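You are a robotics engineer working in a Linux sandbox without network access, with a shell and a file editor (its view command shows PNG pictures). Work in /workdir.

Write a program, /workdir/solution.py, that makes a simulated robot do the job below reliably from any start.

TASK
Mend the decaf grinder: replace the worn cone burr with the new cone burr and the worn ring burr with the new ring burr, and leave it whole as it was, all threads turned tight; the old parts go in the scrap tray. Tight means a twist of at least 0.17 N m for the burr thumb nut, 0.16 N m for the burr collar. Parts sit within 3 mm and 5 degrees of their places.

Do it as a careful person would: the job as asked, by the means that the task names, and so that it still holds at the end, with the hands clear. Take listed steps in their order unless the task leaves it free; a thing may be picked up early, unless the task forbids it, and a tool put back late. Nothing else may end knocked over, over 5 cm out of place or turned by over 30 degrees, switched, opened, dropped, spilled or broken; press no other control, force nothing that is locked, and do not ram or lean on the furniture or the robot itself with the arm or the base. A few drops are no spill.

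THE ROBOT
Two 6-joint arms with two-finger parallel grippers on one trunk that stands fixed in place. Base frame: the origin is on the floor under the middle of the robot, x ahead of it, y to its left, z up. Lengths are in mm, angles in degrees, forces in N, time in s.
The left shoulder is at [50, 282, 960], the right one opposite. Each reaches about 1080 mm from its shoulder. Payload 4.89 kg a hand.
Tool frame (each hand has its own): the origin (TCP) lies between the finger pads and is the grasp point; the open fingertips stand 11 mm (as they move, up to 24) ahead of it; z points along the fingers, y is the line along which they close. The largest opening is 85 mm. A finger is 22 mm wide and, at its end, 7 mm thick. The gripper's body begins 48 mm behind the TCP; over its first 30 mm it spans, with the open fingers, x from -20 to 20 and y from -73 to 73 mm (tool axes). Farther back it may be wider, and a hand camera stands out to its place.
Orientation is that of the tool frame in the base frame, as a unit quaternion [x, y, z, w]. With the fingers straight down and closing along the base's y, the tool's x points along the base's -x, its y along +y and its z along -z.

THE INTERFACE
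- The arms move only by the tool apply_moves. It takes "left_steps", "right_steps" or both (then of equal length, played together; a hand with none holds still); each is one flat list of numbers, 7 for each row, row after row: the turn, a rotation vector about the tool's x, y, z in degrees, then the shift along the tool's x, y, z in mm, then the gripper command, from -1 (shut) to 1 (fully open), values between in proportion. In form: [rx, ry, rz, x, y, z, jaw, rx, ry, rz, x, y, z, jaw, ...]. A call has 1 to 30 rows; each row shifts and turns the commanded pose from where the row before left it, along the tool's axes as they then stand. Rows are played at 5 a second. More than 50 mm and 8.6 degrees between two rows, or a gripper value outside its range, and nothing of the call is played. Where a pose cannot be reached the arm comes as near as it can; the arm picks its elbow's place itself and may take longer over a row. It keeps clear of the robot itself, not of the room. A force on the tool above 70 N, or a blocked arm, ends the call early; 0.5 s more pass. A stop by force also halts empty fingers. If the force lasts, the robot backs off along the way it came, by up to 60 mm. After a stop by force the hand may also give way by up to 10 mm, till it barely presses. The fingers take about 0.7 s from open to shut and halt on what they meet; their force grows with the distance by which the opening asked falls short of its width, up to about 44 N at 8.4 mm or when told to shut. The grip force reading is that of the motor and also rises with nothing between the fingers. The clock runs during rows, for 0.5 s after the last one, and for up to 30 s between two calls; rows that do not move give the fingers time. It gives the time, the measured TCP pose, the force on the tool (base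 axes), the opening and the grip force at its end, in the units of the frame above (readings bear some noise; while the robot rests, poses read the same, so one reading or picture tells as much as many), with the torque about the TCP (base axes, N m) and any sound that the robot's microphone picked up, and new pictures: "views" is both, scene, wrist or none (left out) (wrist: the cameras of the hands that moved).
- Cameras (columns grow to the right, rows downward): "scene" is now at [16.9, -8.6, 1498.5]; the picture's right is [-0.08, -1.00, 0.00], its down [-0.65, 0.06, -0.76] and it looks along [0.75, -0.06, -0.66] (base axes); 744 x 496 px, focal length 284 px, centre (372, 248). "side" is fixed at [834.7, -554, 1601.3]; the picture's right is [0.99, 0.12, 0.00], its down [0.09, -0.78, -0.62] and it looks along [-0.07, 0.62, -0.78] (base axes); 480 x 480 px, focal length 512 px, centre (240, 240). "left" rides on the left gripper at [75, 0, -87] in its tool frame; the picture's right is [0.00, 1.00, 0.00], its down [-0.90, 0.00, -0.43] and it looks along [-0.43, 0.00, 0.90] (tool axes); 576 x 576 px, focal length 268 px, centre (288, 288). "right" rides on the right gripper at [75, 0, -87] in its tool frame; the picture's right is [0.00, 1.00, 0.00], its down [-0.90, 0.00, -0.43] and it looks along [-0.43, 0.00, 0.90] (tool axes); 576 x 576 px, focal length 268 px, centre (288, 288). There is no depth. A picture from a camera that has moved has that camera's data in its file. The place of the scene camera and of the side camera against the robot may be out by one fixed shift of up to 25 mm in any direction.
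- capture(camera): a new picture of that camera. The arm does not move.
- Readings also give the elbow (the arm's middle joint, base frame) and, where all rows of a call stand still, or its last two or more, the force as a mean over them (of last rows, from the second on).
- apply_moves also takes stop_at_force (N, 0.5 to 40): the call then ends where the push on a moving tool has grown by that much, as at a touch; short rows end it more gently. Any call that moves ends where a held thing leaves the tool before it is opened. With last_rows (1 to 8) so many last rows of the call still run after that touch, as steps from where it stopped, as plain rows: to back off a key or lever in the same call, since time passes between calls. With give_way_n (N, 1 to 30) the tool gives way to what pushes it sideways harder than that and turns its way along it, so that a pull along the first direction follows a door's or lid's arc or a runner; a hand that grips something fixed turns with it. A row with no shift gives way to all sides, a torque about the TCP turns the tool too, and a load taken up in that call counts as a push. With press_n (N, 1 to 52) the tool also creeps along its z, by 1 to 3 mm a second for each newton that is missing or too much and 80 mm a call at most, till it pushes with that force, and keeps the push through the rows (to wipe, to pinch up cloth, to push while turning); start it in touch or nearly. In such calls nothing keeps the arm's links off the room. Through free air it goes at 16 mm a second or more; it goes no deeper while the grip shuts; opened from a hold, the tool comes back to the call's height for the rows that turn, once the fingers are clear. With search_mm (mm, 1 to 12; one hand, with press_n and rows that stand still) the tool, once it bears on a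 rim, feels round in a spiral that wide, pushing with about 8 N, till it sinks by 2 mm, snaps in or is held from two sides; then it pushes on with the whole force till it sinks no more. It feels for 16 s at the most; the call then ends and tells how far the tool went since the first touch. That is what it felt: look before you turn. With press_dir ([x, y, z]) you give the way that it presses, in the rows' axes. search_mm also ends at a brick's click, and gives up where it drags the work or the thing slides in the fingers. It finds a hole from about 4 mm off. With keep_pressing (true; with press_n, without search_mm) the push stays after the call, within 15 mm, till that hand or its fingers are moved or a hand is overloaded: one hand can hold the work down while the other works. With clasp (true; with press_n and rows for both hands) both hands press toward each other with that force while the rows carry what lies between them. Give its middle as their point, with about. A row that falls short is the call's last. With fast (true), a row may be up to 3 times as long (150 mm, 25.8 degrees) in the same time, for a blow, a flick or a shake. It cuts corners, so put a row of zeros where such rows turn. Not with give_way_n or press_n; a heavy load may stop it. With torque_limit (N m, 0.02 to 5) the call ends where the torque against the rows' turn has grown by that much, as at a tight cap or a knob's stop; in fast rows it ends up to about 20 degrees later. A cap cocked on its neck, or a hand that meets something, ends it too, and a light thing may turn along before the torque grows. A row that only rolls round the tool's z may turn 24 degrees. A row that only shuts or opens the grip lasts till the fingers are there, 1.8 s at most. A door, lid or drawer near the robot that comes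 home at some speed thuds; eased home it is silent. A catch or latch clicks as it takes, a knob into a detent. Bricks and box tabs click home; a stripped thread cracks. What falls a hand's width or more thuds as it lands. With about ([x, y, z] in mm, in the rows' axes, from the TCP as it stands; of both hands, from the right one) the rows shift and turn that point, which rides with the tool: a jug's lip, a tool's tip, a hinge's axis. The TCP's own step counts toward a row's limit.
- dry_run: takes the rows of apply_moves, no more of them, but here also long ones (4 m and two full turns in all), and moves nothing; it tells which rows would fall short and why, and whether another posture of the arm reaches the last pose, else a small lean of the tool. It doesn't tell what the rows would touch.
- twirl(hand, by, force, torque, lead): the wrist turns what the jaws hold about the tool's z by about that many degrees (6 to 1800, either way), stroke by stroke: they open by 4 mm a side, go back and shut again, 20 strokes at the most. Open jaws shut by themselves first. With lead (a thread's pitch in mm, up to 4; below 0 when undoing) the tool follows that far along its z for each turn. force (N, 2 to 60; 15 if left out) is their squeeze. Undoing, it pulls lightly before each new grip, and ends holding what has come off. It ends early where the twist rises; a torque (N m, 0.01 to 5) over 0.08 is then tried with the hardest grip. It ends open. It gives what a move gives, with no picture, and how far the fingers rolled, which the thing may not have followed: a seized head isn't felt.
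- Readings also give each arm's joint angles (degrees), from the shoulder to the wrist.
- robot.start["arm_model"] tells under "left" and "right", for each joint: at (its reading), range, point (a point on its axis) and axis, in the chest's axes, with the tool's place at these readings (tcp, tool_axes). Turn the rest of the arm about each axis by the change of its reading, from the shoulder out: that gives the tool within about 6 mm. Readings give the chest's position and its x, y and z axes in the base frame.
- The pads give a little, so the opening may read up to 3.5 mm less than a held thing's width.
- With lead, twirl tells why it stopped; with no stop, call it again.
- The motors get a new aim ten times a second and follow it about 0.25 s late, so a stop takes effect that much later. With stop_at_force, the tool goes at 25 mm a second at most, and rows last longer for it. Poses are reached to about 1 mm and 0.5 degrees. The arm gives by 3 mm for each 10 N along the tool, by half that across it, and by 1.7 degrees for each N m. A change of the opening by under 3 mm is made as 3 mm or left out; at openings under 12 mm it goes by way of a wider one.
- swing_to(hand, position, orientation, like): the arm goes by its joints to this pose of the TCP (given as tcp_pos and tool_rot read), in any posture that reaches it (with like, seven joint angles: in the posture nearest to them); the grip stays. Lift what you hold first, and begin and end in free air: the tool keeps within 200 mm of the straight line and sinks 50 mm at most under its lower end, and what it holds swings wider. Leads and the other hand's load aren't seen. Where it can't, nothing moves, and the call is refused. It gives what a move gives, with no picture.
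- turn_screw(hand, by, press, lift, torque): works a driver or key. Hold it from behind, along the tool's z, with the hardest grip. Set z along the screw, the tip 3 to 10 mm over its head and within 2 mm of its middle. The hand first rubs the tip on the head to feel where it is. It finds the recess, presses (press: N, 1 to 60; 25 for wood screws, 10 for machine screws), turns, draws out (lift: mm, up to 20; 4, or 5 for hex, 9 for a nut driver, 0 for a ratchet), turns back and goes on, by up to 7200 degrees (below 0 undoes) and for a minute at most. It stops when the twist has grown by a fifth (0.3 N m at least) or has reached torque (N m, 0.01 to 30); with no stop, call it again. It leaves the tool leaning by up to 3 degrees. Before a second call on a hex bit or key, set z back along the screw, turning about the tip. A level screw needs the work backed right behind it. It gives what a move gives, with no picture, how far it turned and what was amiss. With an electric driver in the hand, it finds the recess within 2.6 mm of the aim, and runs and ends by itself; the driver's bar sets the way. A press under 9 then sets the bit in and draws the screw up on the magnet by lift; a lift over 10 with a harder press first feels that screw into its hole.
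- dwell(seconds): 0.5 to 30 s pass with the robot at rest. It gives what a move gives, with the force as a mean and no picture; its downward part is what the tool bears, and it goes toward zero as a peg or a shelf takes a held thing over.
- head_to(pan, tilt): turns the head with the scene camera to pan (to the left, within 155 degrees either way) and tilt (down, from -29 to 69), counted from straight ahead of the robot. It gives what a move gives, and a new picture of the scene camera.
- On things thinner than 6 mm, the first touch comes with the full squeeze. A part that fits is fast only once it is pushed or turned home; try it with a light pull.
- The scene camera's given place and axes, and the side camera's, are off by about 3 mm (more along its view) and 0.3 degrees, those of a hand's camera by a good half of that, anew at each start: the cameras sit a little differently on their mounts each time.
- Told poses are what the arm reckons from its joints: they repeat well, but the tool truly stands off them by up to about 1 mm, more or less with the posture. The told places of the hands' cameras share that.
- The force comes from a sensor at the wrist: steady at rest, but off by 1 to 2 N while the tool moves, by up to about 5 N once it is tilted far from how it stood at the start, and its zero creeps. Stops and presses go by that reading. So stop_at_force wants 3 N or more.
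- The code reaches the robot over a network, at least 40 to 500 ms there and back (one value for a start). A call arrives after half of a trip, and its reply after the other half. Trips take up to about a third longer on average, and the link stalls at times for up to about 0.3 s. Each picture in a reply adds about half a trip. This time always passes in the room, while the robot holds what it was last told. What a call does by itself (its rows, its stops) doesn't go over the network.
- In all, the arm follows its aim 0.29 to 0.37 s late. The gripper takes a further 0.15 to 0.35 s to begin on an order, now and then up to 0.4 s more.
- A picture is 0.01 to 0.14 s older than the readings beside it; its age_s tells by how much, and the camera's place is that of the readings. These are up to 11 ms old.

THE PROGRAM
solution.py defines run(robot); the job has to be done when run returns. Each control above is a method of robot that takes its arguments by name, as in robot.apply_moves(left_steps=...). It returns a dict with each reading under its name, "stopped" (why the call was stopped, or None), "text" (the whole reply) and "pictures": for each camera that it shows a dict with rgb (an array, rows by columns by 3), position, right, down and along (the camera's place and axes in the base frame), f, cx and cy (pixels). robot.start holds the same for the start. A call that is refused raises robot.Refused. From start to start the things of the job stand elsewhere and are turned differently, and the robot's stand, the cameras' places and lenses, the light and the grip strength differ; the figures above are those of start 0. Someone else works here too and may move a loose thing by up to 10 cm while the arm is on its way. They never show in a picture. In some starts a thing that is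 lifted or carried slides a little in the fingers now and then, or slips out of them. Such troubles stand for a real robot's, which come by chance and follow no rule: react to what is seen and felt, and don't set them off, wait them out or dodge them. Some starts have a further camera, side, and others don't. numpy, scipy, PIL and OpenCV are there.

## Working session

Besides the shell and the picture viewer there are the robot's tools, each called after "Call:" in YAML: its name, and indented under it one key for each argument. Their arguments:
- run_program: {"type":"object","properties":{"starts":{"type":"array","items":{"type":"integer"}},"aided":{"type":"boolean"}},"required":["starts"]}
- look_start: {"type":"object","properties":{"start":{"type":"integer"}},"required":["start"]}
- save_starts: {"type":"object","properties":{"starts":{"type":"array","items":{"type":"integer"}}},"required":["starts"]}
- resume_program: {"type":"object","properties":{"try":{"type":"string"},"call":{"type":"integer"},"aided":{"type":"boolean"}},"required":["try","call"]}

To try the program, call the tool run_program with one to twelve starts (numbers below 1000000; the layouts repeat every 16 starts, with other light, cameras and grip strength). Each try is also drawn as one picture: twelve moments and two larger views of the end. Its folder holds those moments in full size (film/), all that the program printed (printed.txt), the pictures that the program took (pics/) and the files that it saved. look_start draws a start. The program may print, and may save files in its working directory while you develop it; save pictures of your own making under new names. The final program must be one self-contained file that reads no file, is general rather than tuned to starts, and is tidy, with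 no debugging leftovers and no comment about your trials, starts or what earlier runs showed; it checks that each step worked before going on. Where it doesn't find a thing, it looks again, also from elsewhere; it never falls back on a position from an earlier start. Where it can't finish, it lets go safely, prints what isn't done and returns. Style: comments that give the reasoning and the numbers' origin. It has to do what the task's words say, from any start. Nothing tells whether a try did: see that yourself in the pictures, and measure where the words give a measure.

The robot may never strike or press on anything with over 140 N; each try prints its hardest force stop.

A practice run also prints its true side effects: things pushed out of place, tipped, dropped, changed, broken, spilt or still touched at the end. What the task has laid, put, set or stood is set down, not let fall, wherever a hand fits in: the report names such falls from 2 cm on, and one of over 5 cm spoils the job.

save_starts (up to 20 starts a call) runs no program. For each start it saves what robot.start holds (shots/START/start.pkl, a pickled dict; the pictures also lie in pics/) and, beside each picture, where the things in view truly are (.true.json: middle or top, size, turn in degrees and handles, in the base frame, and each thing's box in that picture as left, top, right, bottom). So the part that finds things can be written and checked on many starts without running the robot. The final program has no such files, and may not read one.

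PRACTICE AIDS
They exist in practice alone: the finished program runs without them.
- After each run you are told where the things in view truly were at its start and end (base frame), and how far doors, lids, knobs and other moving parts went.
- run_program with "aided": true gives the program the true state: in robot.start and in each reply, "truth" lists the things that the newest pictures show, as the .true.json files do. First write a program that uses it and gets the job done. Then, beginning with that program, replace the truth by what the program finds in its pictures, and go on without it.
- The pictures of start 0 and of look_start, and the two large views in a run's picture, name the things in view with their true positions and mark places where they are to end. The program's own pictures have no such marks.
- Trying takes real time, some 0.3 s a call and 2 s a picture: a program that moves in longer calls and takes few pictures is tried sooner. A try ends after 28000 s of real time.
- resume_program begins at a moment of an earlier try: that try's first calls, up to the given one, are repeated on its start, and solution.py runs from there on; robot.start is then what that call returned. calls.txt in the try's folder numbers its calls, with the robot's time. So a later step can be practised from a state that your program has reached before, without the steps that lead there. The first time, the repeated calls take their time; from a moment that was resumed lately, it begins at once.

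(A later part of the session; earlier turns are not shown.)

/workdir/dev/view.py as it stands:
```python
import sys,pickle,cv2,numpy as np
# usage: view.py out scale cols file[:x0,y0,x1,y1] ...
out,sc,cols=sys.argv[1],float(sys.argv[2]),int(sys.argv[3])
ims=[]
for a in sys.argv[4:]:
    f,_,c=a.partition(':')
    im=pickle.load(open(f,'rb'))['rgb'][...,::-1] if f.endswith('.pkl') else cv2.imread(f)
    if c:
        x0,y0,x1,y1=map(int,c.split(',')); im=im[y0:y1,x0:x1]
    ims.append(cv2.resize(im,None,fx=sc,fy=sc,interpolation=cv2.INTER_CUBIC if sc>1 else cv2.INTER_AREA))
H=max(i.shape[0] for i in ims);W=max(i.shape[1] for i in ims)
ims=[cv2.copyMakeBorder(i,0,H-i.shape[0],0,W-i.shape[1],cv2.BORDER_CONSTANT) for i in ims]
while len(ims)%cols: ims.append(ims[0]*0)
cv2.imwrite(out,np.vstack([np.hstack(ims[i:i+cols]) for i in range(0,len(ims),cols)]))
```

```bash
cd /workdir && sed -n 1481,1900p solution.py
```

```text
        view, (foot, R) = arm.picture().from_tool(), part.hold
        ways, sag = np.arange(-2, 14, 0.5), unit(-arm.rot[2] * [1, 0, 1])
        shifts = ways[:, None, None] * sag + np.arange(-1, 1.1, 0.5)[:, None] * [0, 1, 0]
        best, pads = (-1.0, foot, R), (tip_ahead(part.waist) - 5) * UP
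        for pivot in range(-30, 31, 3):
            Q = turn([0, 1, 0], pivot)
            at = pads + Q @ (foot - pads)
            score = scan(part.shape.outline, at, Q @ R, [view], shifts).max(1) - 0.1 * (pivot != 0)
            best = max(best, (score.max(), at + max(ways[score.argmax()], 0) * sag, Q @ R), key=lambda b: b[0])
        crept = best[0] > 0.4 and (np.linalg.norm(best[1] - foot) > 2.4 or angle_between(best[2][:, 2], R[:, 2]) > 4)
        if crept:
            part.hold = best[1:]
        return crept


# ---------------------------------------------------------------- the work

# Twists in N m. The task asks for 0.16 and 0.17; a reading may be 0.03 out.
TIGHT, BARELY_TIGHT = 0.26, 0.21


class Mender(Scout):
    """Takes parts off, sets them down and fits them."""

    def locate(self, part):
        """Brings a part's place up to date, and notes when it sits on its seat."""
        bench = self.bench
        if part.fitted:
            return
        if part.tumbled or not bench.on_axis(part):
            self.search(part)
            if not bench.on_axis(part):
                return
        for yaw in (0, 70, -70):
            rise, score = self.gauge(part, self.look(self.worker, part.middle, 45, yaw))
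            if score > 0.4 and rise < part.lead_in + 2.5:
                part.foot, part.R = bench.grinder + (part.seat + rise) * UP, turn(UP, bench.grinder_yaw)
                part.fitted, part.tumbled = True, False
                return
        part.tumbled = True
        self.search(part)

    def has_arrived(self, part, goal):
        """A burr that has fallen into its place is still set down properly, if it can be taken."""
        bench = self.bench
        if part.fallen and not part.pitch and not part.misses:
            return False
        low = part.middle[2] < bench.level + part.radius + 10
        return {"seat": part.fitted, "tray": low and bench.in_tray(part.middle) > part.radius / 2,
                "board": low and part.tilt < 5 and bench.in_tray(part.middle) < 0}[goal]

    def spots(self, part, goal):
        return self.bench.spots(part, goal, self.arms if goal == "relay" else [self.worker])

    def plan(self, part, goal, relays):
        """The next stop, and the arm, hold and last pose that get the part there. Where no hand
        can both take it and bring it to its goal without much leaning, it goes by way of the
        board; each such trip can also turn a part that has fallen over by a quarter turn.
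        The stop is None if no grip fits."""
        bench, part.span = self.bench, None
        takers = [self.worker] if part.fitted else self.arms
        bringers = [self.worker] if goal == "seat" else takers
        direct, way = np.inf, None
        for stance in part.stances if goal == "tray" and part.tilt > 50 else (0,):
            direct, way = min((direct, way), bench.taking(bringers, part, self.spots(part, goal), stance,
                                                          25 if goal == "seat" else 40), key=lambda w: w[0])
        if direct < 30 + 30 * relays or goal == "board" and way:
            return (goal, *way)
        for stance in (0,) if way else part.stances:
            cost, other_way = bench.taking(takers, part, self.spots(part, "relay"), stance, STEEPEST)
            if other_way and cost + 15 <= direct:
                return ("relay", *other_way)
        if way:
            return (goal, *way)
        nip = None if part.fitted else bench.nipping(takers, part)
        if nip is None:
            return None, None, None, None
        arm, hold, part.span = nip
        return "relay", arm, hold, self.setting_down(arm, part, hold, "relay")

    def setting_down(self, arm, part, hold, goal):
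        """The pose in which to leave a part: upright if that can be; from a rough grip, as it lay."""
        stances = part.stances[:1] if goal == "seat" else part.stances
        for stance in sorted(stances, key=lambda s: abs(s - part.tilt) if part.span else s):
            pose = self.bench.placing(arm, part, hold, self.spots(part, goal), stance)[1]
            if pose:
                return pose
        raise Setback("the %s can't be set down as it is held" % part.name)

    def drag(self, part):
        """Draws a cornered part toward the open under the shut fingertips, which press with some 6 N
        or, in a bore, hook it. Twice at most, lest the tray be drawn out of its place with it."""
        way = self.bench.dragging(self.arms, part) if part.drags < 2 else None
        if way is None:
            part.misses.append(part.middle)
            raise Setback("there is no way to take the %s" % part.name)
        arm, p, R, pull = way
        arm.jaws(0)
        self.travel(arm, p + 20 * UP, R)
        part.foot, part.tumbled, part.drags = part.foot + pull / 2, True, part.drags + 1
        self.move(arm, p - 4 * UP, R, 2, stop_at_force=4)
        self.move(arm, arm.pos - 2 * UP, R)
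        self.move(arm, arm.pos + pull, R, 2, stop_at_force=15)
        self.move(arm, arm.pos + 35 * UP, R, 5)

    def pick(self, arm, part, hold):
        bench = self.bench
        p, tool = tool_pose(hold, part.foot, part.R)
        back = part.backing(hold) * tool[:, 2]
        self.travel(arm, p - back, tool)
        arm.jaws(part.opening)
        view = bench.past_grinder([arm.picture()], part.foot[2])[0]
        if not part.fitted and np.mean([view.shows(q) for q in part.skin(part.foot, part.R)]) > 0.7:
            foot, score = best_shift(part.shape.outline, part.foot, part.R, [view], 3, 0.3)
            if score < 0.4:
                part.misses.append(part.middle)
                raise Setback("the %s is no longer where it was" % part.name)
            shift = foot - part.foot
            if angle_between(tool[:, 2], -UP) > 25:       # a slanting view can't tell distance from height
                shift = tool[:, 1] * (shift @ tool[:, 1])
            p, part.foot = p + shift, part.foot + shift
        arm.settle(p - back, tool, 0.6)
        blocked = self.move(arm, p, tool, 4, stop_at_force=6)
        if part.fitted and part.engaged and not blocked:
            self.unscrew(part)
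        if blocked or not (10 if part.span else part.waist - 3) < arm.jaws(0) < part.widest + 3:
            arm.jaws(part.opening)
            self.move(arm, arm.pos - back, arm.rot)
            part.fitted = False
            part.misses.append(part.middle)
            part.balked.append(tool)
            raise Setback("the fingers did not close on the %s" % part.name)
        # The pads square it up midway between them; along them it stays where it was.
        part.hold = ((part.foot - arm.pos) @ arm.rot * [1, 0, 1] + hold[0] * [0, 1, 0], hold[1])
        part.fitted = part.engaged = False
        part.misses, part.balked = [], []
        part.span, arm.load, p = part.span and arm.width, part, arm.pos
        if self.move(arm, p + bench.lift(part, part.foot, part.R) * UP, tool, 4, stop_at_force=25):
            self.move(arm, p, tool, 2, stop_at_force=4)
            self.release(arm)
            part.engaged = part.pitch > 0 and bench.on_axis(part)
            raise Setback("the %s does not come free" % part.name)

    def put(self, arm, part, goal):
        bench = self.bench
        for attempt in range(5):
            pose = self.setting_down(arm, part, part.hold, goal)
            p, tool = tool_pose(part.hold, *pose)
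            self.travel(arm, p + bench.lift(part, *pose) * UP, tool)
            if self.has_crept(arm, part):
                continue
            # An unseen sag makes a part rest up to 4 mm early. At a seat, more means that it has
            # missed or jams, and a nut that is the wrong way up slides down the shaft. Elsewhere
            # something may lie under it, but hardly at one spot after another.
            limits = (-5, 4.5) if goal == "seat" else (-20, 6 + 4 * attempt)
            if self.lower(arm, part, *pose, limits, seat=goal == "seat"):
                self.release(arm)
                part.fallen = False
                if goal == "seat":
                    part.foot, part.R = pose
                return
            if goal == "seat":
                part.tumbled = True
                break
            bench.strays.append(pose[0])
        raise Setback("the %s would not go down on to its place" % part.name)

    def lower(self, arm, part, foot, R, limits, seat):
        """Lowers a part till it rests; lifts it again unless that is within limits of the right height."""
        p, tool = tool_pose(part.hold, foot, R)
        above = p + self.bench.lift(part, foot, R) * UP
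        arm.settle(above, tool, 0.4 if seat else 1.0)
        touched = self.move(arm, p + (limits[0] - 5) * UP, tool, 2, stop_at_force=4)
        if seat and touched and arm.pos[2] > p[2] + 2.5:
            self.feel_in(arm, part, p)
        if touched and limits[0] < arm.pos[2] - p[2] < limits[1]:
            return True
        self.move(arm, np.array([*arm.pos[:2], above[2] + 5]), tool, 5)
        return False

    def feel_in(self, arm, part, home):
        """Feels for the way on to the seat. What bears on a rim is moved round in a spiral;
        a ring whose tabs then still ride on the holder's wall is turned to and fro."""
        axis = -UP @ arm.rot
        for degrees in (0, 4, -8, 12, -16, 8, 0) if part.shape is RING else (0,):
            if arm.pos[2] < home[2] + 2.5:
                break
            if degrees:
                arm.play([[*(axis * np.sign(degrees)), 0, 0, 0]] * abs(degrees), about=part.hold[0].tolist(),
                         press_n=5, press_dir=axis.tolist(), torque_limit=0.15)
            else:
                arm.play([[0] * 6] * 3, press_n=8, press_dir=axis.tolist(), search_mm=4)
            self.check_grip(arm)

    def release(self, arm):
        part, hold = arm.load, arm.load.hold
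        part.foot, part.R = arm.pos + arm.rot @ hold[0], arm.rot @ hold[1]
        part.hold, arm.load = None, None
        part.tumbled = part.tumbled or part.tilt > 20 or part.span is not None
        arm.jaws(part.opening)
        self.move(arm, arm.pos - part.backing(hold) * arm.rot[:, 2], arm.rot, 10)
        part.span = None

    def empty_hands(self):
        """Sets down whatever is held, on free board if it can."""
        for arm in self.arms:
            for _ in range(2):
                try:
                    if arm.load:
                        self.put(arm, arm.load, "board")
                except Setback as why:
                    print("while setting down:", why)
            if arm.load:
                arm.load.tumbled = True
                arm.follow([(arm.pos - (arm.pos[2] - self.bench.level) * UP, arm.rot)], 3, stop_at_force=4)
                self.release(arm)

    def deliver(self, part, goal):
        """Brings a part to its "seat", into the "tray" or on to the "board", and sees it there."""
        relays = 0
        for _ in range(20):
            try:
                if goal == "tray":
                    self.check_tray()
                if self.bench.on_axis(part):
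                    self.check_grinder()
                elif goal == "seat":
                    self.check_grinder(closely=part.shape is RING)
                self.locate(part)
                if self.has_arrived(part, goal):
                    return
                for _ in range(3):
                    stop, arm, hold, pose = self.plan(part, goal, relays)
                    if stop not in ("board", "relay") or self.is_bare(part, pose[0]):
                        break
                if stop is None:
                    self.drag(part)
                    continue
                self.pick(arm, part, hold)
                self.put(arm, part, stop)
                relays += stop == "relay"
            except Setback as why:
                print("trying again:", why)
                self.empty_hands()
        raise Trouble("the %s could not be brought to the %s" % (part.name, goal))

    def scrap(self, part):
        """Takes a worn burr to the tray. One that is off the grinder but lost need not hold up the rest."""
        try:
            self.deliver(part, "tray")
        except Trouble as why:
            if part.fitted or self.bench.on_axis(part):
                raise
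            print("left till the end:", why)

    def twirl(self, **arguments):
        """Turns what the working hand is round; returns why that ended."""
        arm = self.worker
        stopped = self.link.call("twirl", hand=arm.name, **arguments)["stopped"] or ""
        arm.opening = arm.width
        return stopped

    def centre_on(self, part, roll=None):
        """Sets the open fingers square round a threaded part again, since the hand drifts
        a little with each stroke. Returns how far the part stands above its seat."""
        arm, bench = self.worker, self.bench
        arm.jaws(part.opening)
        rise, score = self.gauge(part, arm.picture())
        if score < 0.35:
            self.move(arm, arm.pos + (part.shape.height + 10) * UP, arm.rot, 5)
            part.fitted = False
            raise Setback("the %s is not to be seen on its thread" % part.name)
        part.foot = bench.grinder + (part.seat + rise) * UP
        p = part.foot + (part.tip_heights[0] + tip_ahead(part.waist)) * UP
        R = down(yaw_of(arm.rot) if roll is None else arm.bearing(p) + roll)
        arm.follow([(p, R)])
        arm.settle(p, R, 0.5)
        return rise

    def unscrew(self, part):
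        """Undoes a threaded part; ends with the part free and in the fingers."""
        arm, rise, effort = self.worker, part.foot[2] - self.bench.level - part.seat, {"force": 25}
        stalls = 0
        while stalls < 3:
            above = arm.pos[2] - part.foot[2]
            if "come off" in self.twirl(by=-1800, lead=-part.pitch, **effort):
                part.foot = np.array([*self.bench.grinder[:2], arm.pos[2] - above])
                return
            before, rise = rise, self.centre_on(part)
            if rise > before + part.pitch / 2:
                effort = {"force": 25}
            elif rise > part.lead_in - 1:         # it is off the thread, and only cocked on it
                return
            else:
                effort, stalls = {"force": 45, "torque": 1.0}, stalls + 1
        self.move(arm, arm.pos + (part.shape.height + 10) * UP, arm.rot, 5)
        raise Trouble("the %s does not come off" % part.name)

    def start_thread(self, part):
        """Half a turn under a light push makes the thread take."""
        arm = self.worker
        self.centre_on(part, 90)
        arm.jaws(part.waist - 10)
        arm.play([[0] * 6] * 3, press_n=5)
        arm.play([[0, 0, 20, 0, 0, 0]] * 9, press_n=5, torque_limit=0.15)
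        part.engaged = True

    def run_down(self, part):
        """Spins a part down its thread till it is about a millimetre above its seat, or binds."""
        self.start_thread(part)
        rise = self.centre_on(part)
        for _ in range(10):
            if rise < 1.3:
                return
            way = min(rise - 0.9, 5 * part.pitch)
            bound = "torque" in self.twirl(by=360 * way / part.pitch, force=25, lead=part.pitch, torque=0.1)
            before, rise = rise, self.centre_on(part)
            if bound:
                return
            if rise > max(before - part.pitch / 2, part.lead_in - 2):
                self.start_thread(part)
                rise = self.centre_on(part)

    def nip_up(self, part):
        """Turns a part home in small steps, reading the twist at rest after each, and returns the
        most that two readings in a row have shown. The twist rises over the last 20 to 30 degrees,
        but dips whenever the pads ride over the nut's knurl."""
        arm, most = self.worker, 0.0
        for _ in range(8):
            self.centre_on(part, 50)
            zero = arm.resting_twist()
            arm.jaws(0)
            turned = twist = 0.0
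            while turned < 100:
                step = 8 if turned and twist < 0.12 else 3
                arm.play([[0, 0, step, 0, 0, 0]])
                before, twist, turned = twist, arm.twist - zero, turned + step
                most = max(most, min(before, twist))
                if most >= TIGHT:
                    return most
        return most

    def tighten(self, part):
        """Screws a part down; says whether it came tight on its seat."""
        arm = self.worker
        p = part.foot + (part.tip_heights[0] + tip_ahead(part.waist)) * UP
        R = down(arm.bearing(p) + 90)
        self.travel(arm, p + (part.shape.height + 5) * UP, R)
        arm.jaws(part.opening)
        arm.settle(p + (part.shape.height + 5) * UP, R, 0.6)
        if self.move(arm, p, R, 4, stop_at_force=6):
            raise Setback("the fingers do not go round the %s" % part.name)
        self.run_down(part)
        twist = self.nip_up(part)
        rise = self.centre_on(part)
        self.move(arm, arm.pos + (part.shape.height + 5) * UP, arm.rot, 10)
        print("the %s took a twist of %.2f N m and is %.1f mm from its seat" % (part.name, twist, abs(rise)))
        return twist >= BARELY_TIGHT and rise < 2.0

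    def screw_on(self, part):
        """Fits a threaded part. One that binds before it is down is taken off and started afresh."""
        for _ in range(3):
            self.deliver(part, "seat")
            try:
                if self.tighten(part):
                    return
            except Setback as why:
                print("trying again:", why)
            self.deliver(part, "board")
        raise Trouble("the %s does not go tight on its seat" % part.name)


def run(robot):
    # Girths are the parts' widths where they are taken. The lowest tip height keeps the
    # fingers off what is under the part; higher ones are for a leaning hand.
    collar = Part("collar", COLLAR, COLLAR_SEAT, 60.0, (10, 13, 16, 19), pitch=2.0, lead_in=6.0)
    nut = Part("nut", NUT, NUT_SEAT, 25.2, (3, 4.5, 6, 7.5, 9), pitch=1.25, lead_in=7.5)
    ages = ("worn", "new")
    worn_ring, new_ring = (Part(age + " ring burr", RING, BURR_SEAT, 45.8, (9, 12, 14, 16)) for age in ages)
    worn_cone, new_cone = (Part(age + " cone burr", CONE, BURR_SEAT, 18.6, (18,)) for age in ages)
    for part in (collar, worn_ring, nut, worn_cone):
        part.fitted, part.engaged = True, part.pitch > 0
    mender = Mender(robot, [collar, worn_ring, nut, worn_cone, new_cone, new_ring])

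    def find_things():
        views = mender.survey()
        for part in (new_ring, new_cone):
            mender.search(part, views)

    steps = [("find the grinder and the new burrs", find_things),
             ("take the collar off", lambda: mender.deliver(collar, "board")),
             ("take the worn ring burr out", lambda: mender.scrap(worn_ring)),
             ("take the nut off", lambda: mender.deliver(nut, "board")),
             ("take the worn cone burr out", lambda: mender.scrap(worn_cone)),
             ("fit the new cone burr", lambda: mender.deliver(new_cone, "seat")),
             ("screw the nut tight", lambda: mender.screw_on(nut)),
             ("fit the new ring burr", lambda: mender.deliver(new_ring, "seat")),
             ("screw the collar tight", lambda: mender.screw_on(collar)),
             ("have the worn ring burr in the tray", lambda: mender.deliver(worn_ring, "tray")),
             ("have the worn cone burr in the tray", lambda: mender.deliver(worn_cone, "tray"))]
    try:
        while steps:
            steps[0][1]()
            print("done:", steps.pop(0)[0])
    except (Trouble, robot.Refused) as why:
        print("stopping:", why)
        print("not done:", "; ".join(name for name, _ in steps))
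    try:
        if mender.bench.grinder is not None:
            mender.empty_hands()
            for arm in mender.arms:
                mender.park(arm)
    except (Trouble, robot.Refused) as why:
        print("the hands could not be drawn back:", why)
```

```bash
cd /workdir && mkdir -p backup/src_031 && cp src/*.py backup/src_031/ && cp solution.py backup/solution_031.py && python -c "import ast;ast.parse(open('solution.py').read())"
```

```text
(no output)
```

Call:
run_program:
  starts: [102,103,104,105,106,107,108,109,110,111,112,113]

```text
start 102: the program ran to its end; ended at 1578 s after 615 calls; force stops 0; side effects: none; picture: runs/031_start102/film.png
truly, at the start (base frame, mm): grinder motor unit middle [804.0, -30.0, 829.0], turned -73.0 degrees; new cone burr middle [678.0, -106.0, 785.0], turned 97.0 degrees; new ring burr middle [870.0, 99.0, 784.0], turned -51.0 degrees; burr thumb nut middle [812.0, -27.0, 881.0], turned -73.0 degrees; burr collar middle [812.0, -27.0, 869.0], turned -73.0 degrees; worn ring burr middle [812.0, -27.0, 860.0], turned -73.0 degrees; burr scrap top [737.0, -261.0, 776.0], turned -90.0 degrees; scrap tray middle [737.0, -261.0, 784.0], turned -90.0 degrees
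truly, at the end (base frame, mm): grinder motor unit middle [804.0, -29.0, 829.0], turned -73.0 degrees; new cone burr middle [812.0, -27.0, 861.0], turned 95.0 degrees; new ring burr middle [813.0, -27.0, 860.0], turned -71.0 degrees; burr thumb nut middle [812.0, -27.0, 881.0], turned -103.0 degrees; burr collar middle [812.0, -27.0, 869.0], turned -68.0 degrees; worn cone burr middle [738.0, -220.0, 789.0], turned 2.0 degrees; worn ring burr middle [736.0, -268.0, 788.0], turned -103.0 degrees; burr scrap top [737.0, -260.0, 776.0], turned -90.0 degrees; scrap tray middle [737.0, -260.0, 784.0], turned -90.0 degrees
done: find the grinder and the new burrs
done: take the collar off
done: take the worn ring burr out
done: take the nut off
done: take the worn cone burr out
done: fit the new cone burr
the nut took a twist of 0.29 N m and is 0.8 mm from its seat
done: screw the nut tight
done: fit the new ring burr
the collar took a twist of 0.27 N m and is 0.3 mm from its seat
done: screw the collar tight
done: have the worn ring burr in the tray
done: have the worn cone burr in the tray

start 103: the program ran to its end; ended at 1609 s after 638 calls; force stops 0; side effects: none; picture: runs/031_start103/film.png
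truly, at the start (base frame, mm): grinder motor unit middle [829.0, -69.0, 829.0], turned -69.0 degrees; new cone burr middle [802.0, 80.0, 785.0], turned -112.0 degrees; new ring burr middle [923.0, 59.0, 784.0], turned -28.0 degrees; burr thumb nut middle [838.0, -66.0, 881.0], turned -69.0 degrees; burr collar middle [838.0, -66.0, 869.0], turned -69.0 degrees; worn ring burr middle [838.0, -66.0, 860.0], turned -69.0 degrees; burr scrap top [793.0, -263.0, 776.0], turned -90.0 degrees; scrap tray middle [793.0, -263.0, 784.0], turned -90.0 degrees
truly, at the end (base frame, mm): grinder motor unit middle [830.0, -69.0, 829.0], turned -69.0 degrees; new cone burr middle [838.0, -66.0, 861.0], turned -120.0 degrees; new ring burr middle [838.0, -66.0, 860.0], turned -68.0 degrees; burr thumb nut middle [838.0, -65.0, 881.0], turned -68.0 degrees; burr collar middle [838.0, -65.0, 869.0], turned -59.0 degrees; worn cone burr middle [802.0, -223.0, 789.0], turned 6.0 degrees; worn ring burr middle [785.0, -265.0, 788.0], turned -39.0 degrees; burr scrap top [793.0, -262.0, 776.0], turned -90.0 degrees; scrap tray middle [793.0, -262.0, 784.0], turned -90.0 degrees
done: find the grinder and the new burrs
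done: take the collar off
done: take the worn ring burr out
done: take the nut off
done: take the worn cone burr out
done: fit the new cone burr
the nut took a twist of 0.28 N m and is 0.4 mm from its seat
done: screw the nut tight
done: fit the new ring burr
the collar took a twist of 0.30 N m and is 0.3 mm from its seat
done: screw the collar tight
done: have the worn ring burr in the tray
done: have the worn cone burr in the tray

start 104: the program ran to its end; ended at 1466 s after 634 calls; force stops 0; side effects: none; picture: runs/031_start104/film.png
truly, at the start (base frame, mm): grinder motor unit middle [814.0, -46.0, 829.0], turned -91.0 degrees; new cone burr middle [778.0, 87.0, 785.0], turned 160.0 degrees; new ring burr middle [870.0, 231.0, 784.0], turned -161.0 degrees; burr thumb nut middle [823.0, -46.0, 881.0], turned -91.0 degrees; burr collar middle [823.0, -46.0, 869.0], turned -91.0 degrees; worn cone burr middle [823.0, -46.0, 861.0], turned -91.0 degrees; worn ring burr middle [823.0, -46.0, 860.0], turned -91.0 degrees; burr scrap top [793.0, -231.0, 776.0], turned -89.0 degrees; scrap tray middle [793.0, -231.0, 784.0], turned -89.0 degrees
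truly, at the end (base frame, mm): grinder motor unit middle [813.0, -46.0, 829.0], turned -91.0 degrees; new cone burr middle [822.0, -45.0, 861.0], turned 144.0 degrees; new ring burr middle [822.0, -46.0, 860.0], turned 89.0 degrees; burr thumb nut middle [822.0, -46.0, 881.0], turned -94.0 degrees; burr collar middle [822.0, -46.0, 869.0], turned -87.0 degrees; worn cone burr middle [780.0, -266.0, 789.0], turned -30.0 degrees; worn ring burr middle [801.0, -227.0, 788.0], turned -136.0 degrees; burr scrap top [793.0, -231.0, 776.0], turned -89.0 degrees; scrap tray middle [793.0, -231.0, 784.0], turned -89.0 degrees
done: find the grinder and the new burrs
done: take the collar off
done: take the worn ring burr out
done: take the nut off
done: take the worn cone burr out
done: fit the new cone burr
the nut took a twist of 0.27 N m and is 0.0 mm from its seat
done: screw the nut tight
done: fit the new ring burr
the collar took a twist of 0.27 N m and is 0.3 mm from its seat
done: screw the collar tight
done: have the worn ring burr in the tray
done: have the worn cone burr in the tray

start 105: the program ran to its end; ended at 1701 s after 638 calls; force stops 0; side effects: none; picture: runs/031_start105/film.png
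truly, at the start (base frame, mm): grinder motor unit middle [887.0, -98.0, 829.0], turned -99.0 degrees; new cone burr middle [940.0, 230.0, 785.0], turned -178.0 degrees; new ring burr middle [874.0, 105.0, 784.0], turned -8.0 degrees; burr thumb nut middle [896.0, -100.0, 881.0], turned -99.0 degrees; burr collar middle [896.0, -100.0, 869.0], turned -99.0 degrees; worn cone burr middle [896.0, -100.0, 861.0], turned -99.0 degrees; worn ring burr middle [896.0, -100.0, 860.0], turned -99.0 degrees; burr scrap top [884.0, -263.0, 776.0], turned -91.0 degrees
truly, at the end (base frame, mm): grinder motor unit middle [888.0, -98.0, 829.0], turned -99.0 degrees; new cone burr middle [897.0, -100.0, 861.0], turned -148.0 degrees; new ring burr middle [897.0, -100.0, 860.0], turned -102.0 degrees; burr thumb nut middle [897.0, -100.0, 881.0], turned -98.0 degrees; burr collar middle [897.0, -100.0, 869.0], turned -105.0 degrees; worn cone burr middle [885.0, -228.0, 789.0], turned -24.0 degrees; worn ring burr middle [883.0, -272.0, 788.0], turned -121.0 degrees; burr scrap top [885.0, -263.0, 776.0], turned -91.0 degrees
done: find the grinder and the new burrs
done: take the collar off
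done: take the worn ring burr out
done: take the nut off
done: take the worn cone burr out
done: fit the new cone burr
the nut took a twist of 0.26 N m and is 0.5 mm from its seat
done: screw the nut tight
done: fit the new ring burr
the collar took a twist of 0.30 N m and is 0.3 mm from its seat
done: screw the collar tight
done: have the worn ring burr in the tray
done: have the worn cone burr in the tray

start 106: the program ran to its end; ended at 1752 s after 604 calls; force stops 0; side effects: none; picture: runs/031_start106/film.png
truly, at the start (base frame, mm): grinder motor unit middle [825.0, -90.0, 829.0], turned -82.0 degrees; new cone burr middle [853.0, 265.0, 779.0], turned 163.0 degrees; new ring burr middle [847.0, 20.0, 784.0], turned -173.0 degrees; burr thumb nut middle [834.0, -88.0, 881.0], turned -82.0 degrees; burr collar middle [834.0, -88.0, 869.0], turned -82.0 degrees; burr scrap top [833.0, -244.0, 776.0], turned -91.0 degrees; scrap tray middle [833.0, -244.0, 784.0], turned -91.0 degrees
truly, at the end (base frame, mm): grinder motor unit middle [826.0, -90.0, 829.0], turned -82.0 degrees; new cone burr middle [835.0, -89.0, 861.0], turned 126.0 degrees; new ring burr middle [835.0, -88.0, 860.0], turned 100.0 degrees; burr thumb nut middle [835.0, -89.0, 881.0], turned -104.0 degrees; burr collar middle [835.0, -89.0, 869.0], turned -83.0 degrees; worn cone burr middle [832.0, -208.0, 789.0], turned -8.0 degrees; worn ring burr middle [835.0, -252.0, 788.0], turned -98.0 degrees; burr scrap top [833.0, -244.0, 776.0], turned -91.0 degrees; scrap tray middle [833.0, -244.0, 784.0], turned -91.0 degrees
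done: find the grinder and the new burrs
done: take the collar off
done: take the worn ring burr out
done: take the nut off
done: take the worn cone burr out
done: fit the new cone burr
the nut took a twist of 0.31 N m and is 0.8 mm from its seat
done: screw the nut tight
done: fit the new ring burr
the collar took a twist of 0.26 N m and is 0.4 mm from its seat
done: screw the collar tight
done: have the worn ring burr in the tray
done: have the worn cone burr in the tray

start 107: the program ran to its end; ended at 1427 s after 607 calls; force stops 0; side effects: none; picture: runs/031_start107/film.png
truly, at the start (base frame, mm): grinder motor unit middle [783.0, -46.0, 829.0], turned -70.0 degrees; new cone burr middle [922.0, 212.0, 785.0], turned 93.0 degrees; new ring burr middle [930.0, 141.0, 784.0], turned -125.0 degrees; burr thumb nut middle [791.0, -43.0, 881.0], turned -70.0 degrees; burr collar middle [791.0, -43.0, 869.0], turned -70.0 degrees; worn ring burr middle [791.0, -43.0, 860.0], turned -70.0 degrees; burr scrap top [787.0, -203.0, 776.0], turned -91.0 degrees; scrap tray middle [787.0, -203.0, 784.0], turned -91.0 degrees
truly, at the end (base frame, mm): grinder motor unit middle [782.0, -46.0, 829.0], turned -70.0 degrees; new cone burr middle [790.0, -43.0, 861.0], turned 73.0 degrees; new ring burr middle [791.0, -43.0, 860.0], turned 108.0 degrees; burr thumb nut middle [791.0, -43.0, 881.0], turned -99.0 degrees; burr collar middle [791.0, -43.0, 869.0], turned -61.0 degrees; worn cone burr middle [787.0, -161.0, 789.0], turned -175.0 degrees; worn ring burr middle [786.0, -210.0, 788.0], turned 5.0 degrees; burr scrap top [787.0, -202.0, 776.0], turned -91.0 degrees; scrap tray middle [787.0, -202.0, 784.0], turned -91.0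 degrees
done: find the grinder and the new burrs
done: take the collar off
done: take the worn ring burr out
done: take the nut off
done: take the worn cone burr out
done: fit the new cone burr
the nut took a twist of 0.31 N m and is 0.7 mm from its seat
done: screw the nut tight
done: fit the new ring burr
the collar took a twist of 0.29 N m and is 0.0 mm from its seat
done: screw the collar tight
done: have the worn ring burr in the tray
done: have the worn cone burr in the tray

start 108: the program ran to its end; ended at 1693 s after 700 calls; force stops 0; side effects: none; picture: runs/031_start108/film.png
truly, at the start (base frame, mm): grinder motor unit middle [871.0, -61.0, 829.0], turned -81.0 degrees; new cone burr middle [911.0, 301.0, 779.0], turned -97.0 degrees; new ring burr middle [923.0, 234.0, 784.0], turned 101.0 degrees; burr thumb nut middle [880.0, -59.0, 881.0], turned -81.0 degrees; burr collar middle [880.0, -59.0, 869.0], turned -81.0 degrees; burr scrap top [831.0, -208.0, 776.0], turned -90.0 degrees; scrap tray middle [831.0, -208.0, 784.0], turned -90.0 degrees
truly, at the end (base frame, mm): grinder motor unit middle [871.0, -61.0, 829.0], turned -81.0 degrees; new cone burr middle [880.0, -59.0, 861.0], turned -136.0 degrees; new ring burr middle [880.0, -60.0, 860.0], turned -80.0 degrees; burr thumb nut middle [880.0, -60.0, 881.0], turned -106.0 degrees; burr collar middle [880.0, -60.0, 869.0], turned -99.0 degrees; worn cone burr middle [818.0, -173.0, 789.0], turned -7.0 degrees; worn ring burr middle [832.0, -216.0, 788.0], turned -96.0 degrees; burr scrap top [831.0, -208.0, 776.0], turned -90.0 degrees; scrap tray middle [831.0, -208.0, 784.0], turned -90.0 degrees
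done: find the grinder and the new burrs
done: take the collar off
done: take the worn ring burr out
done: take the nut off
done: take the worn cone burr out
done: fit the new cone burr
the nut took a twist of 0.30 N m and is 0.6 mm from its seat
done: screw the nut tight
trying again: the new ring burr slipped out of the fingers
trying again: the new ring burr slipped out of the fingers
done: fit the new ring burr
the collar took a twist of 0.30 N m and is 0.0 mm from its seat
done: screw the collar tight
done: have the worn ring burr in the tray
done: have the worn cone burr in the tray

start 109: the program ran to its end; ended at 1395 s after 538 calls; force stops 0; side effects: none; picture: runs/031_start109/film.png
truly, at the start (base frame, mm): grinder motor unit middle [829.0, 56.0, 829.0], turned -96.0 degrees; new cone burr middle [945.0, 82.0, 785.0], turned -55.0 degrees; new ring burr middle [808.0, 276.0, 784.0], turned 75.0 degrees; burr thumb nut middle [838.0, 55.0, 881.0], turned -96.0 degrees; burr collar middle [838.0, 55.0, 869.0], turned -96.0 degrees; worn cone burr middle [838.0, 55.0, 861.0], turned -96.0 degrees; worn ring burr middle [838.0, 55.0, 860.0], turned -96.0 degrees; burr scrap top [806.0, -194.0, 776.0], turned -89.0 degrees; scrap tray middle [806.0, -194.0, 784.0], turned -89.0 degrees
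truly, at the end (base frame, mm): grinder motor unit middle [829.0, 56.0, 829.0], turned -96.0 degrees; new cone burr middle [838.0, 56.0, 861.0], turned -60.0 degrees; new ring burr middle [838.0, 55.0, 860.0], turned 86.0 degrees; burr thumb nut middle [838.0, 55.0, 881.0], turned -95.0 degrees; burr collar middle [838.0, 55.0, 869.0], turned -84.0 degrees; worn cone burr middle [805.0, -229.0, 789.0], turned 137.0 degrees; worn ring burr middle [805.0, -185.0, 788.0], turned -81.0 degrees; burr scrap top [806.0, -194.0, 776.0], turned -89.0 degrees; scrap tray middle [806.0, -194.0, 784.0], turned -89.0 degrees
done: find the grinder and the new burrs
done: take the collar off
done: take the worn ring burr out
done: take the nut off
done: take the worn cone burr out
done: fit the new cone burr
the nut took a twist of 0.34 N m and is 0.6 mm from its seat
done: screw the nut tight
done: fit the new ring burr
the collar took a twist of 0.27 N m and is 0.0 mm from its seat
done: screw the collar tight
done: have the worn ring burr in the tray
done: have the worn cone burr in the tray

start 110: the program ran to its end; ended at 1401 s after 536 calls; force stops 0; side effects: none; picture: runs/031_start110/film.png
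truly, at the start (base frame, mm): grinder motor unit middle [791.0, -121.0, 829.0], turned -89.0 degrees; new cone burr middle [744.0, 10.0, 785.0], turned 59.0 degrees; new ring burr middle [785.0, 199.0, 784.0], turned -147.0 degrees; burr thumb nut middle [800.0, -121.0, 881.0], turned -89.0 degrees; burr collar middle [800.0, -121.0, 869.0], turned -89.0 degrees; worn cone burr middle [800.0, -121.0, 861.0], turned -89.0 degrees; worn ring burr middle [800.0, -121.0, 860.0], turned -89.0 degrees; burr scrap top [729.0, -267.0, 776.0], turned -90.0 degrees; scrap tray middle [729.0, -267.0, 784.0], turned -90.0 degrees
truly, at the end (base frame, mm): grinder motor unit middle [791.0, -121.0, 829.0], turned -89.0 degrees; new cone burr middle [800.0, -121.0, 861.0], turned 43.0 degrees; new ring burr middle [800.0, -121.0, 860.0], turned -90.0 degrees; burr thumb nut middle [800.0, -121.0, 881.0], turned -103.0 degrees; burr collar middle [800.0, -121.0, 869.0], turned -87.0 degrees; worn cone burr middle [728.0, -226.0, 789.0], turned -15.0 degrees; worn ring burr middle [728.0, -274.0, 788.0], turned -105.0 degrees; burr scrap top [729.0, -267.0, 776.0], turned -90.0 degrees; scrap tray middle [729.0, -267.0, 784.0], turned -90.0 degrees
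done: find the grinder and the new burrs
done: take the collar off
done: take the worn ring burr out
done: take the nut off
done: take the worn cone burr out
done: fit the new cone burr
the nut took a twist of 0.28 N m and is 0.3 mm from its seat
done: screw the nut tight
done: fit the new ring burr
the collar took a twist of 0.28 N m and is 0.5 mm from its seat
done: screw the collar tight
done: have the worn ring burr in the tray
done: have the worn cone burr in the tray

start 111: the program ran to its end; ended at 1446 s after 572 calls; force stops 0; side effects: none; picture: runs/031_start111/film.png
truly, at the start (base frame, mm): grinder motor unit middle [767.0, 41.0, 829.0], turned -99.0 degrees; new cone burr middle [787.0, 139.0, 785.0], turned 22.0 degrees; new ring burr middle [886.0, 25.0, 784.0], turned -11.0 degrees; burr thumb nut middle [776.0, 40.0, 881.0], turned -99.0 degrees; burr collar middle [776.0, 40.0, 869.0], turned -99.0 degrees; worn cone burr middle [776.0, 40.0, 861.0], turned -99.0 degrees; worn ring burr middle [776.0, 40.0, 860.0], turned -99.0 degrees; burr scrap top [785.0, -201.0, 776.0], turned -90.0 degrees; grinder service board middle [819.0, 4.0, 766.0], turned -90.0 degrees
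truly, at the end (base frame, mm): grinder motor unit middle [767.0, 41.0, 829.0], turned -99.0 degrees; new cone burr middle [776.0, 40.0, 861.0], turned 86.0 degrees; new ring burr middle [776.0, 40.0, 860.0], turned 81.0 degrees; burr thumb nut middle [776.0, 40.0, 881.0], turned -98.0 degrees; burr collar middle [776.0, 40.0, 869.0], turned -92.0 degrees; worn cone burr middle [782.0, -237.0, 789.0], turned -47.0 degrees; worn ring burr middle [783.0, -192.0, 788.0], turned -83.0 degrees; burr scrap top [784.0, -201.0, 776.0], turned -90.0 degrees; scrap tray middle [784.0, -201.0, 784.0], turned -90.0 degrees
done: find the grinder and the new burrs
done: take the collar off
done: take the worn ring burr out
done: take the nut off
done: take the worn cone burr out
done: fit the new cone burr
the nut took a twist of 0.27 N m and is 0.0 mm from its seat
done: screw the nut tight
done: fit the new ring burr
the collar took a twist of 0.28 N m and is 0.4 mm from its seat
done: screw the collar tight
done: have the worn ring burr in the tray
done: have the worn cone burr in the tray

start 112: the program ran to its end; ended at 1379 s after 520 calls; force stops 0; side effects: none; picture: runs/031_start112/film.png
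truly, at the start (base frame, mm): grinder motor unit middle [838.0, -68.0, 829.0], turned -52.0 degrees; new cone burr middle [714.0, 13.0, 785.0], turned -160.0 degrees; new ring burr middle [783.0, 110.0, 784.0], turned 129.0 degrees; burr thumb nut middle [845.0, -63.0, 881.0], turned -52.0 degrees; burr collar middle [845.0, -63.0, 869.0], turned -52.0 degrees; worn ring burr middle [845.0, -63.0, 860.0], turned -52.0 degrees; burr scrap top [797.0, -240.0, 776.0], turned -89.0 degrees; scrap tray middle [797.0, -240.0, 784.0], turned -89.0 degrees
truly, at the end (base frame, mm): grinder motor unit middle [837.0, -68.0, 829.0], turned -52.0 degrees; new cone burr middle [845.0, -62.0, 861.0], turned -167.0 degrees; new ring burr middle [844.0, -62.0, 860.0], turned 130.0 degrees; burr thumb nut middle [845.0, -62.0, 881.0], turned -60.0 degrees; burr collar middle [845.0, -62.0, 869.0], turned -59.0 degrees; worn cone burr middle [797.0, -279.0, 789.0], turned -158.0 degrees; worn ring burr middle [805.0, -235.0, 788.0], turned -37.0 degrees; burr scrap top [797.0, -240.0, 776.0], turned -89.0 degrees; scrap tray middle [797.0, -240.0, 784.0], turned -89.0 degrees
done: find the grinder and the new burrs
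done: take the collar off
done: take the worn ring burr out
done: take the nut off
done: take the worn cone burr out
done: fit the new cone burr
the nut took a twist of 0.29 N m and is 0.7 mm from its seat
done: screw the nut tight
done: fit the new ring burr
the collar took a twist of 0.28 N m and is 0.2 mm from its seat
done: screw the collar tight
done: have the worn ring burr in the tray
done: have the worn cone burr in the tray

start 113: the program ran to its end; ended at 1709 s after 609 calls; force stops 0; side effects: none; picture: runs/031_start113/film.png
truly, at the start (base frame, mm): grinder motor unit middle [804.0, -117.0, 829.0], turned -85.0 degrees; new cone burr middle [725.0, 8.0, 785.0], turned 122.0 degrees; new ring burr middle [801.0, -4.0, 784.0], turned 107.0 degrees; burr thumb nut middle [813.0, -116.0, 881.0], turned -85.0 degrees; burr collar middle [813.0, -116.0, 869.0], turned -85.0 degrees; burr scrap top [734.0, -262.0, 776.0], turned -92.0 degrees; scrap tray middle [734.0, -262.0, 784.0], turned -92.0 degrees; grinder service board middle [777.0, -59.0, 766.0], turned -92.0 degrees
truly, at the end (base frame, mm): grinder motor unit middle [803.0, -116.0, 829.0], turned -85.0 degrees; new cone burr middle [812.0, -116.0, 861.0], turned 104.0 degrees; new ring burr middle [813.0, -116.0, 860.0], turned 95.0 degrees; burr thumb nut middle [812.0, -116.0, 881.0], turned -96.0 degrees; burr collar middle [812.0, -116.0, 869.0], turned -76.0 degrees; worn cone burr middle [733.0, -220.0, 789.0], turned -12.0 degrees; worn ring burr middle [732.0, -269.0, 788.0], turned -101.0 degrees; burr scrap top [734.0, -262.0, 776.0], turned -92.0 degrees; scrap tray middle [734.0, -262.0, 784.0], turned -92.0 degrees
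done: find the grinder and the new burrs
done: take the collar off
done: take the worn ring burr out
done: take the nut off
done: take the worn cone burr out
done: fit the new cone burr
the nut took a twist of 0.35 N m and is 0.9 mm from its seat
done: screw the nut tight
done: fit the new ring burr
the collar took a twist of 0.26 N m and is 0.1 mm from its seat
done: screw the collar tight
done: have the worn ring burr in the tray
done: have the worn cone burr in the tray
```

```bash
cd /workdir && cmp solution.py backup/solution_031.py && echo same; ls runs/031_start108; cat runs/031_start108/printed.txt; ls runs/031_start108/pics | wc -l; wc -l runs/031_start108/calls.txt; head -5 runs/031_start108/calls.txt
```

```text
same
calls.txt
film
film.png
pics
printed.txt
solution.py
done: find the grinder and the new burrs
done: take the collar off
done: take the worn ring burr out
done: take the nut off
done: take the worn cone burr out
done: fit the new cone burr
the nut took a twist of 0.30 N m and is 0.6 mm from its seat
done: screw the nut tight
trying again: the new ring burr slipped out of the fingers
trying again: the new ring burr slipped out of the fingers
done: fit the new ring burr
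the collar took a twist of 0.30 N m and is 0.0 mm from its seat
done: screw the collar tight
done: have the worn ring burr in the tray
done: have the worn cone burr in the tray
318
700 runs/031_start108/calls.txt
1 1.0 s apply_moves
2 2.9 s apply_moves
3 3.8 s apply_moves
4 5.2 s apply_moves
5 8.0 s apply_moves
```

View /workdir/runs/031_start108/film.png

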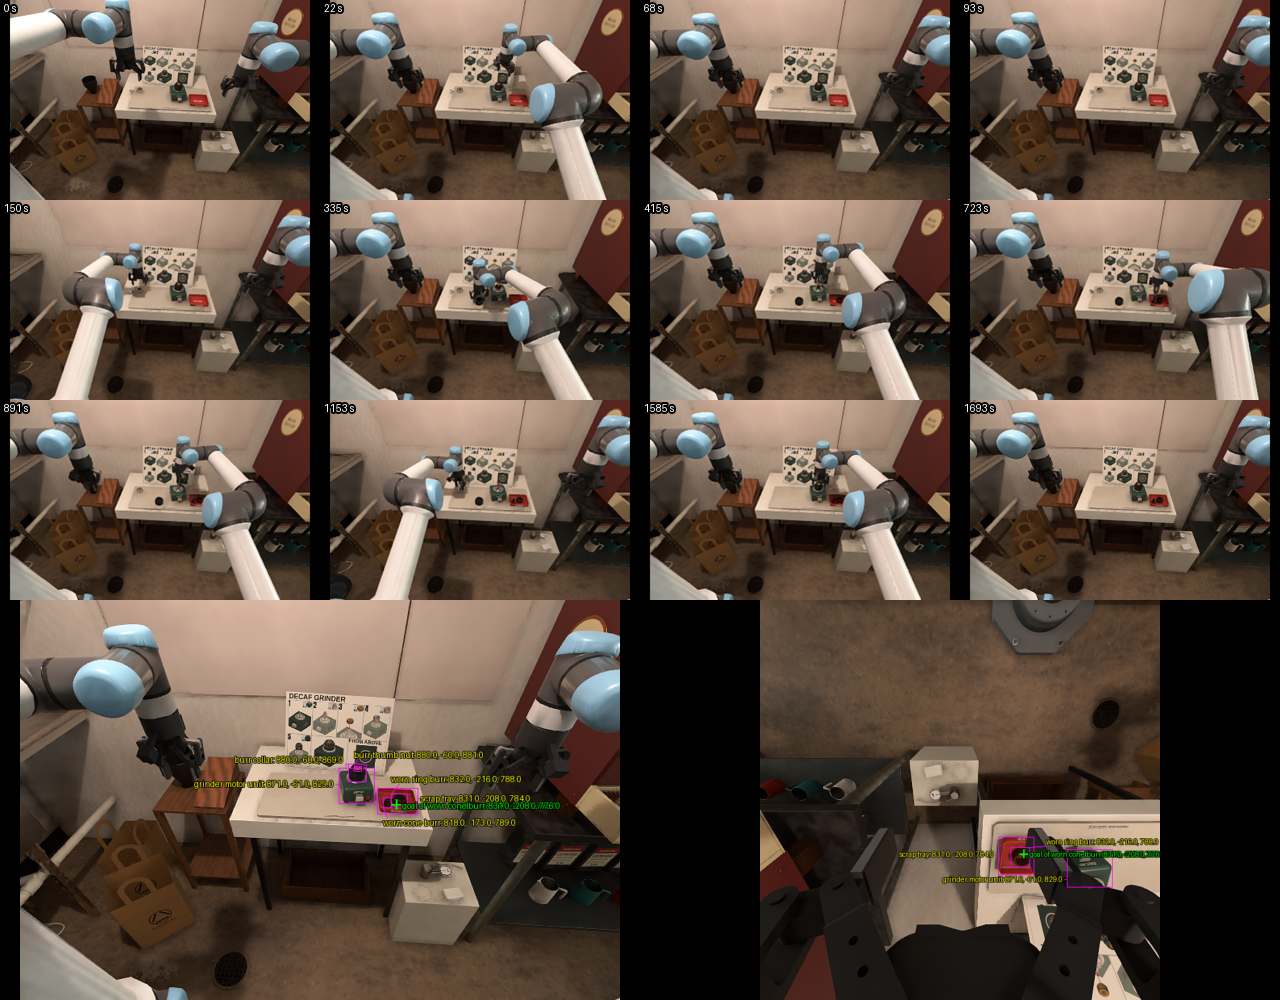

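```bash
cd /workdir && awk '{print}' runs/031_start108/calls.txt | sed -n 455,600p | awk '{printf "%s:%s:%s%s  ", $1,$2,substr($4,1,3), (NF>4? "["$5" "$6" "$7" "$8"]":"")} END{print ""}'; ls runs/031_start108/pics | grep png | tr '\n' ' ' | cut -c1-3000; cat runs/031_start108/pics/$(ls runs/031_start108/pics | grep json | tail -1)
```

```text
455:1208.5:cap  456:1213.4:app  457:1214.5:app  458:1217.8:app  459:1218.9:app  460:1220.2:app  461:1220.2:cap  462:1221.4:app  463:1223.3:app  464:1225.1:app  465:1226.6:app  466:1228.4:app  467:1230.0:app  468:1233.4:app  469:1237.0:app  470:1237.0:cap  471:1241.5:app  472:1241.5:cap  473:1247.7:app  474:1247.8:cap  475:1253.9:app  476:1254.0:cap  477:1257.0:app  478:1257.1:cap  479:1260.1:app  480:1260.2:cap  481:1284.6:app  482:1284.7:cap  483:1287.7:app  484:1287.7:cap  485:1290.8:app  486:1290.8:cap  487:1322.5:app  488:1326.5:app  489:1329.9:app  490:1329.9:cap  491:1333.0:app  492:1333.0:cap  493:1336.0:app  494:1336.1:cap  495:1341.9:app  496:1346.3:app  497:1346.4:cap  498:1351.5:app  499:1352.6:app  500:1356.8:app  501:1358.7:app  502:1359.9:app  503:1360.0:cap  504:1361.2:app  505:1363.1:app  506:1364.9:app  507:1366.4:app  508:1368.1:app  509:1370.6:app  510:1371.8:app  511:1371.9:cap  512:1374.8:app  513:1376.1:app  514:1377.6:app  515:1378.7:app  516:1382.2:app  517:1385.9:app  518:1386.0:cap  519:1389.6:app  520:1389.7:cap  521:1395.7:app  522:1395.8:cap  523:1403.6:app  524:1403.7:cap  525:1406.7:app  526:1406.8:cap  527:1410.0:app  528:1410.0:cap  529:1414.5:app  530:1415.6:app  531:1416.8:app  532:1417.0:cap  533:1419.0:app  534:1420.8:app  535:1422.3:app  536:1424.4:app  537:1430.3:app  538:1431.4:app  539:1431.5:cap  540:1432.7:app  541:1433.8:app  542:1434.8:app  543:1435.9:app  544:1437.0:app  545:1441.3:app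  546:1446.4:app  547:1447.7:app  548:1448.9:app  549:1450.4:app  550:1453.1:app  551:1453.2:cap  552:1454.3:app  553:1454.4:cap  554:1455.8:app  555:1455.9:cap  556:1458.9:app  557:1460.0:app  558:1460.1:cap  559:1463.0:app  560:1463.1:cap  561:1466.1:app  562:1466.2:cap  563:1469.6:app  564:1470.9:app  565:1471.0:cap  566:1473.8:app  567:1475.7:app  568:1477.1:app  569:1479.1:app  570:1481.4:app  571:1482.4:app  572:1482.5:cap  573:1483.7:app  574:1484.8:app  575:1485.8:app  576:1486.9:app  577:1487.9:app  578:1491.7:app  579:1496.2:app  580:1497.5:app  581:1499.2:app  582:1500.6:app  583:1501.9:app  584:1502.0:cap  585:1503.4:app  586:1503.5:cap  587:1507.0:app  588:1508.3:app  589:1509.4:app  590:1510.4:app  591:1511.5:app  592:1514.4:app  593:1515.2:app  594:1515.3:cap  595:1516.5:app  596:1517.6:app  597:1518.7:app  598:1519.7:app  599:1520.8:app  600:1521.8:app  
000_left.png 000_right.png 000_scene.png 000_side.png 007_left.png 011_right.png 016_right.png 018_right.png 029_left.png 033_left.png 035_left.png 038_left.png 040_left.png 048_right.png 050_right.png 053_right.png 055_right.png 058_right.png 063_left.png 066_left.png 071_right.png 073_right.png 078_left.png 081_left.png 083_left.png 086_left.png 088_left.png 090_left.png 095_right.png 097_right.png 103_right.png 108_right.png 117_right.png 120_right.png 127_right.png 129_right.png 131_right.png 136_right.png 138_right.png 141_right.png 154_right.png 162_right.png 165_right.png 167_right.png 169_right.png 173_right.png 176_right.png 181_right.png 187_right.png 197_right.png 202_right.png 216_right.png 223_right.png 225_right.png 227_right.png 229_right.png 231_right.png 235_right.png 242_right.png 249_right.png 251_right.png 255_right.png 258_right.png 260_right.png 263_left.png 265_left.png 267_left.png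 270_right.png 277_left.png 285_left.png 293_right.png 295_right.png 297_right.png 299_right.png 304_right.png 311_right.png 313_right.png 322_right.png 324_right.png 326_right.png 328_right.png 331_right.png 333_right.png 337_right.png 344_right.png 346_right.png 357_right.png 359_right.png 368_right.png 375_right.png 381_right.png 389_right.png 392_right.png 414_right.png 436_right.png 446_right.png 448_right.png 450_right.png 455_left.png 457_left.png 459_left.png 462_right.png 467_left.png 480_right.png 482_right.png 484_right.png 489_left.png 491_left.png 493_left.png 497_right.png 504_left.png 513_right.png 515_right.png 517_right.png 519_right.png 521_right.png 523_right.png 526_right.png 528_right.png 530_right.png 534_left.png 536_left.png 538_left.png 541_right.png 548_left.png 556_left.png 563_right.png 565_right.png 567_right.png 569_right.png 571_right.png 573_right.png 577_right.png 585_right.png 597_right.png 599_right.png 601_right.png 604_right.png 606_right.png 608_right.png 611_right.png 618_right.png 631_right.png 633_right.png 641_right.png 652_right.png 659_right.png 666_right.png 687_right.png 710_right.png 724_right.png 730_right.png 732_right.png 735_right.png 737_right.png 739_right.png 741_right.png 745_right.png 747_right.png 
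{"position": [802.4, -248.5, 936.6], "right": [-0.9799, 0.1991, 0.0026], "down": [0.181, 0.8852, 0.4284], "along": [0.0831, 0.4203, -0.9036], "f": 267.7, "cx": 288.0, "cy": 288.0, "age_s": 0.11}
```

```bash
cd /workdir && P=runs/031_start108/pics && python dev/view.py /tmp/s108.png 0.5 5 $P/467_left.png $P/480_right.png $P/489_left.png $P/491_left.png $P/504_left.png $P/513_right.png $P/515_right.png $P/521_right.png $P/528_right.png $P/536_left.png $P/548_left.png $P/556_left.png $P/563_right.png $P/577_right.png $P/585_right.png; sed -n 395,455p runs/031_start108/calls.txt | awk '{printf "%s:%s:%s  ", $1,$2,substr($4,1,3)} END{print ""}'
```

```text
395:1094.6:cap  396:1095.8:app  397:1096.8:app  398:1097.9:app  399:1099.0:app  400:1100.0:app  401:1101.2:app  402:1102.5:app  403:1104.0:app  404:1105.4:app  405:1105.5:cap  406:1109.1:app  407:1109.2:cap  408:1115.2:app  409:1115.2:cap  410:1117.7:app  411:1121.6:app  412:1122.7:app  413:1126.1:app  414:1126.2:cap  415:1129.2:app  416:1129.3:cap  417:1132.2:app  418:1132.3:cap  419:1136.2:app  420:1140.0:app  421:1140.1:cap  422:1145.0:app  423:1148.3:app  424:1149.4:app  425:1150.6:app  426:1150.7:cap  427:1151.9:app  428:1153.0:app  429:1154.1:app  430:1155.2:app  431:1156.3:app  432:1158.2:app  433:1160.2:app  434:1161.9:app  435:1163.1:app  436:1166.3:app  437:1170.0:app  438:1170.1:cap  439:1173.9:app  440:1174.0:cap  441:1180.0:app  442:1180.1:cap  443:1182.7:app  444:1186.6:app  445:1190.1:app  446:1191.2:app  447:1191.3:cap  448:1194.2:app  449:1194.5:cap  450:1197.5:app  451:1197.5:cap  452:1202.9:app  453:1207.4:app  454:1208.5:app  455:1208.5:cap  
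```

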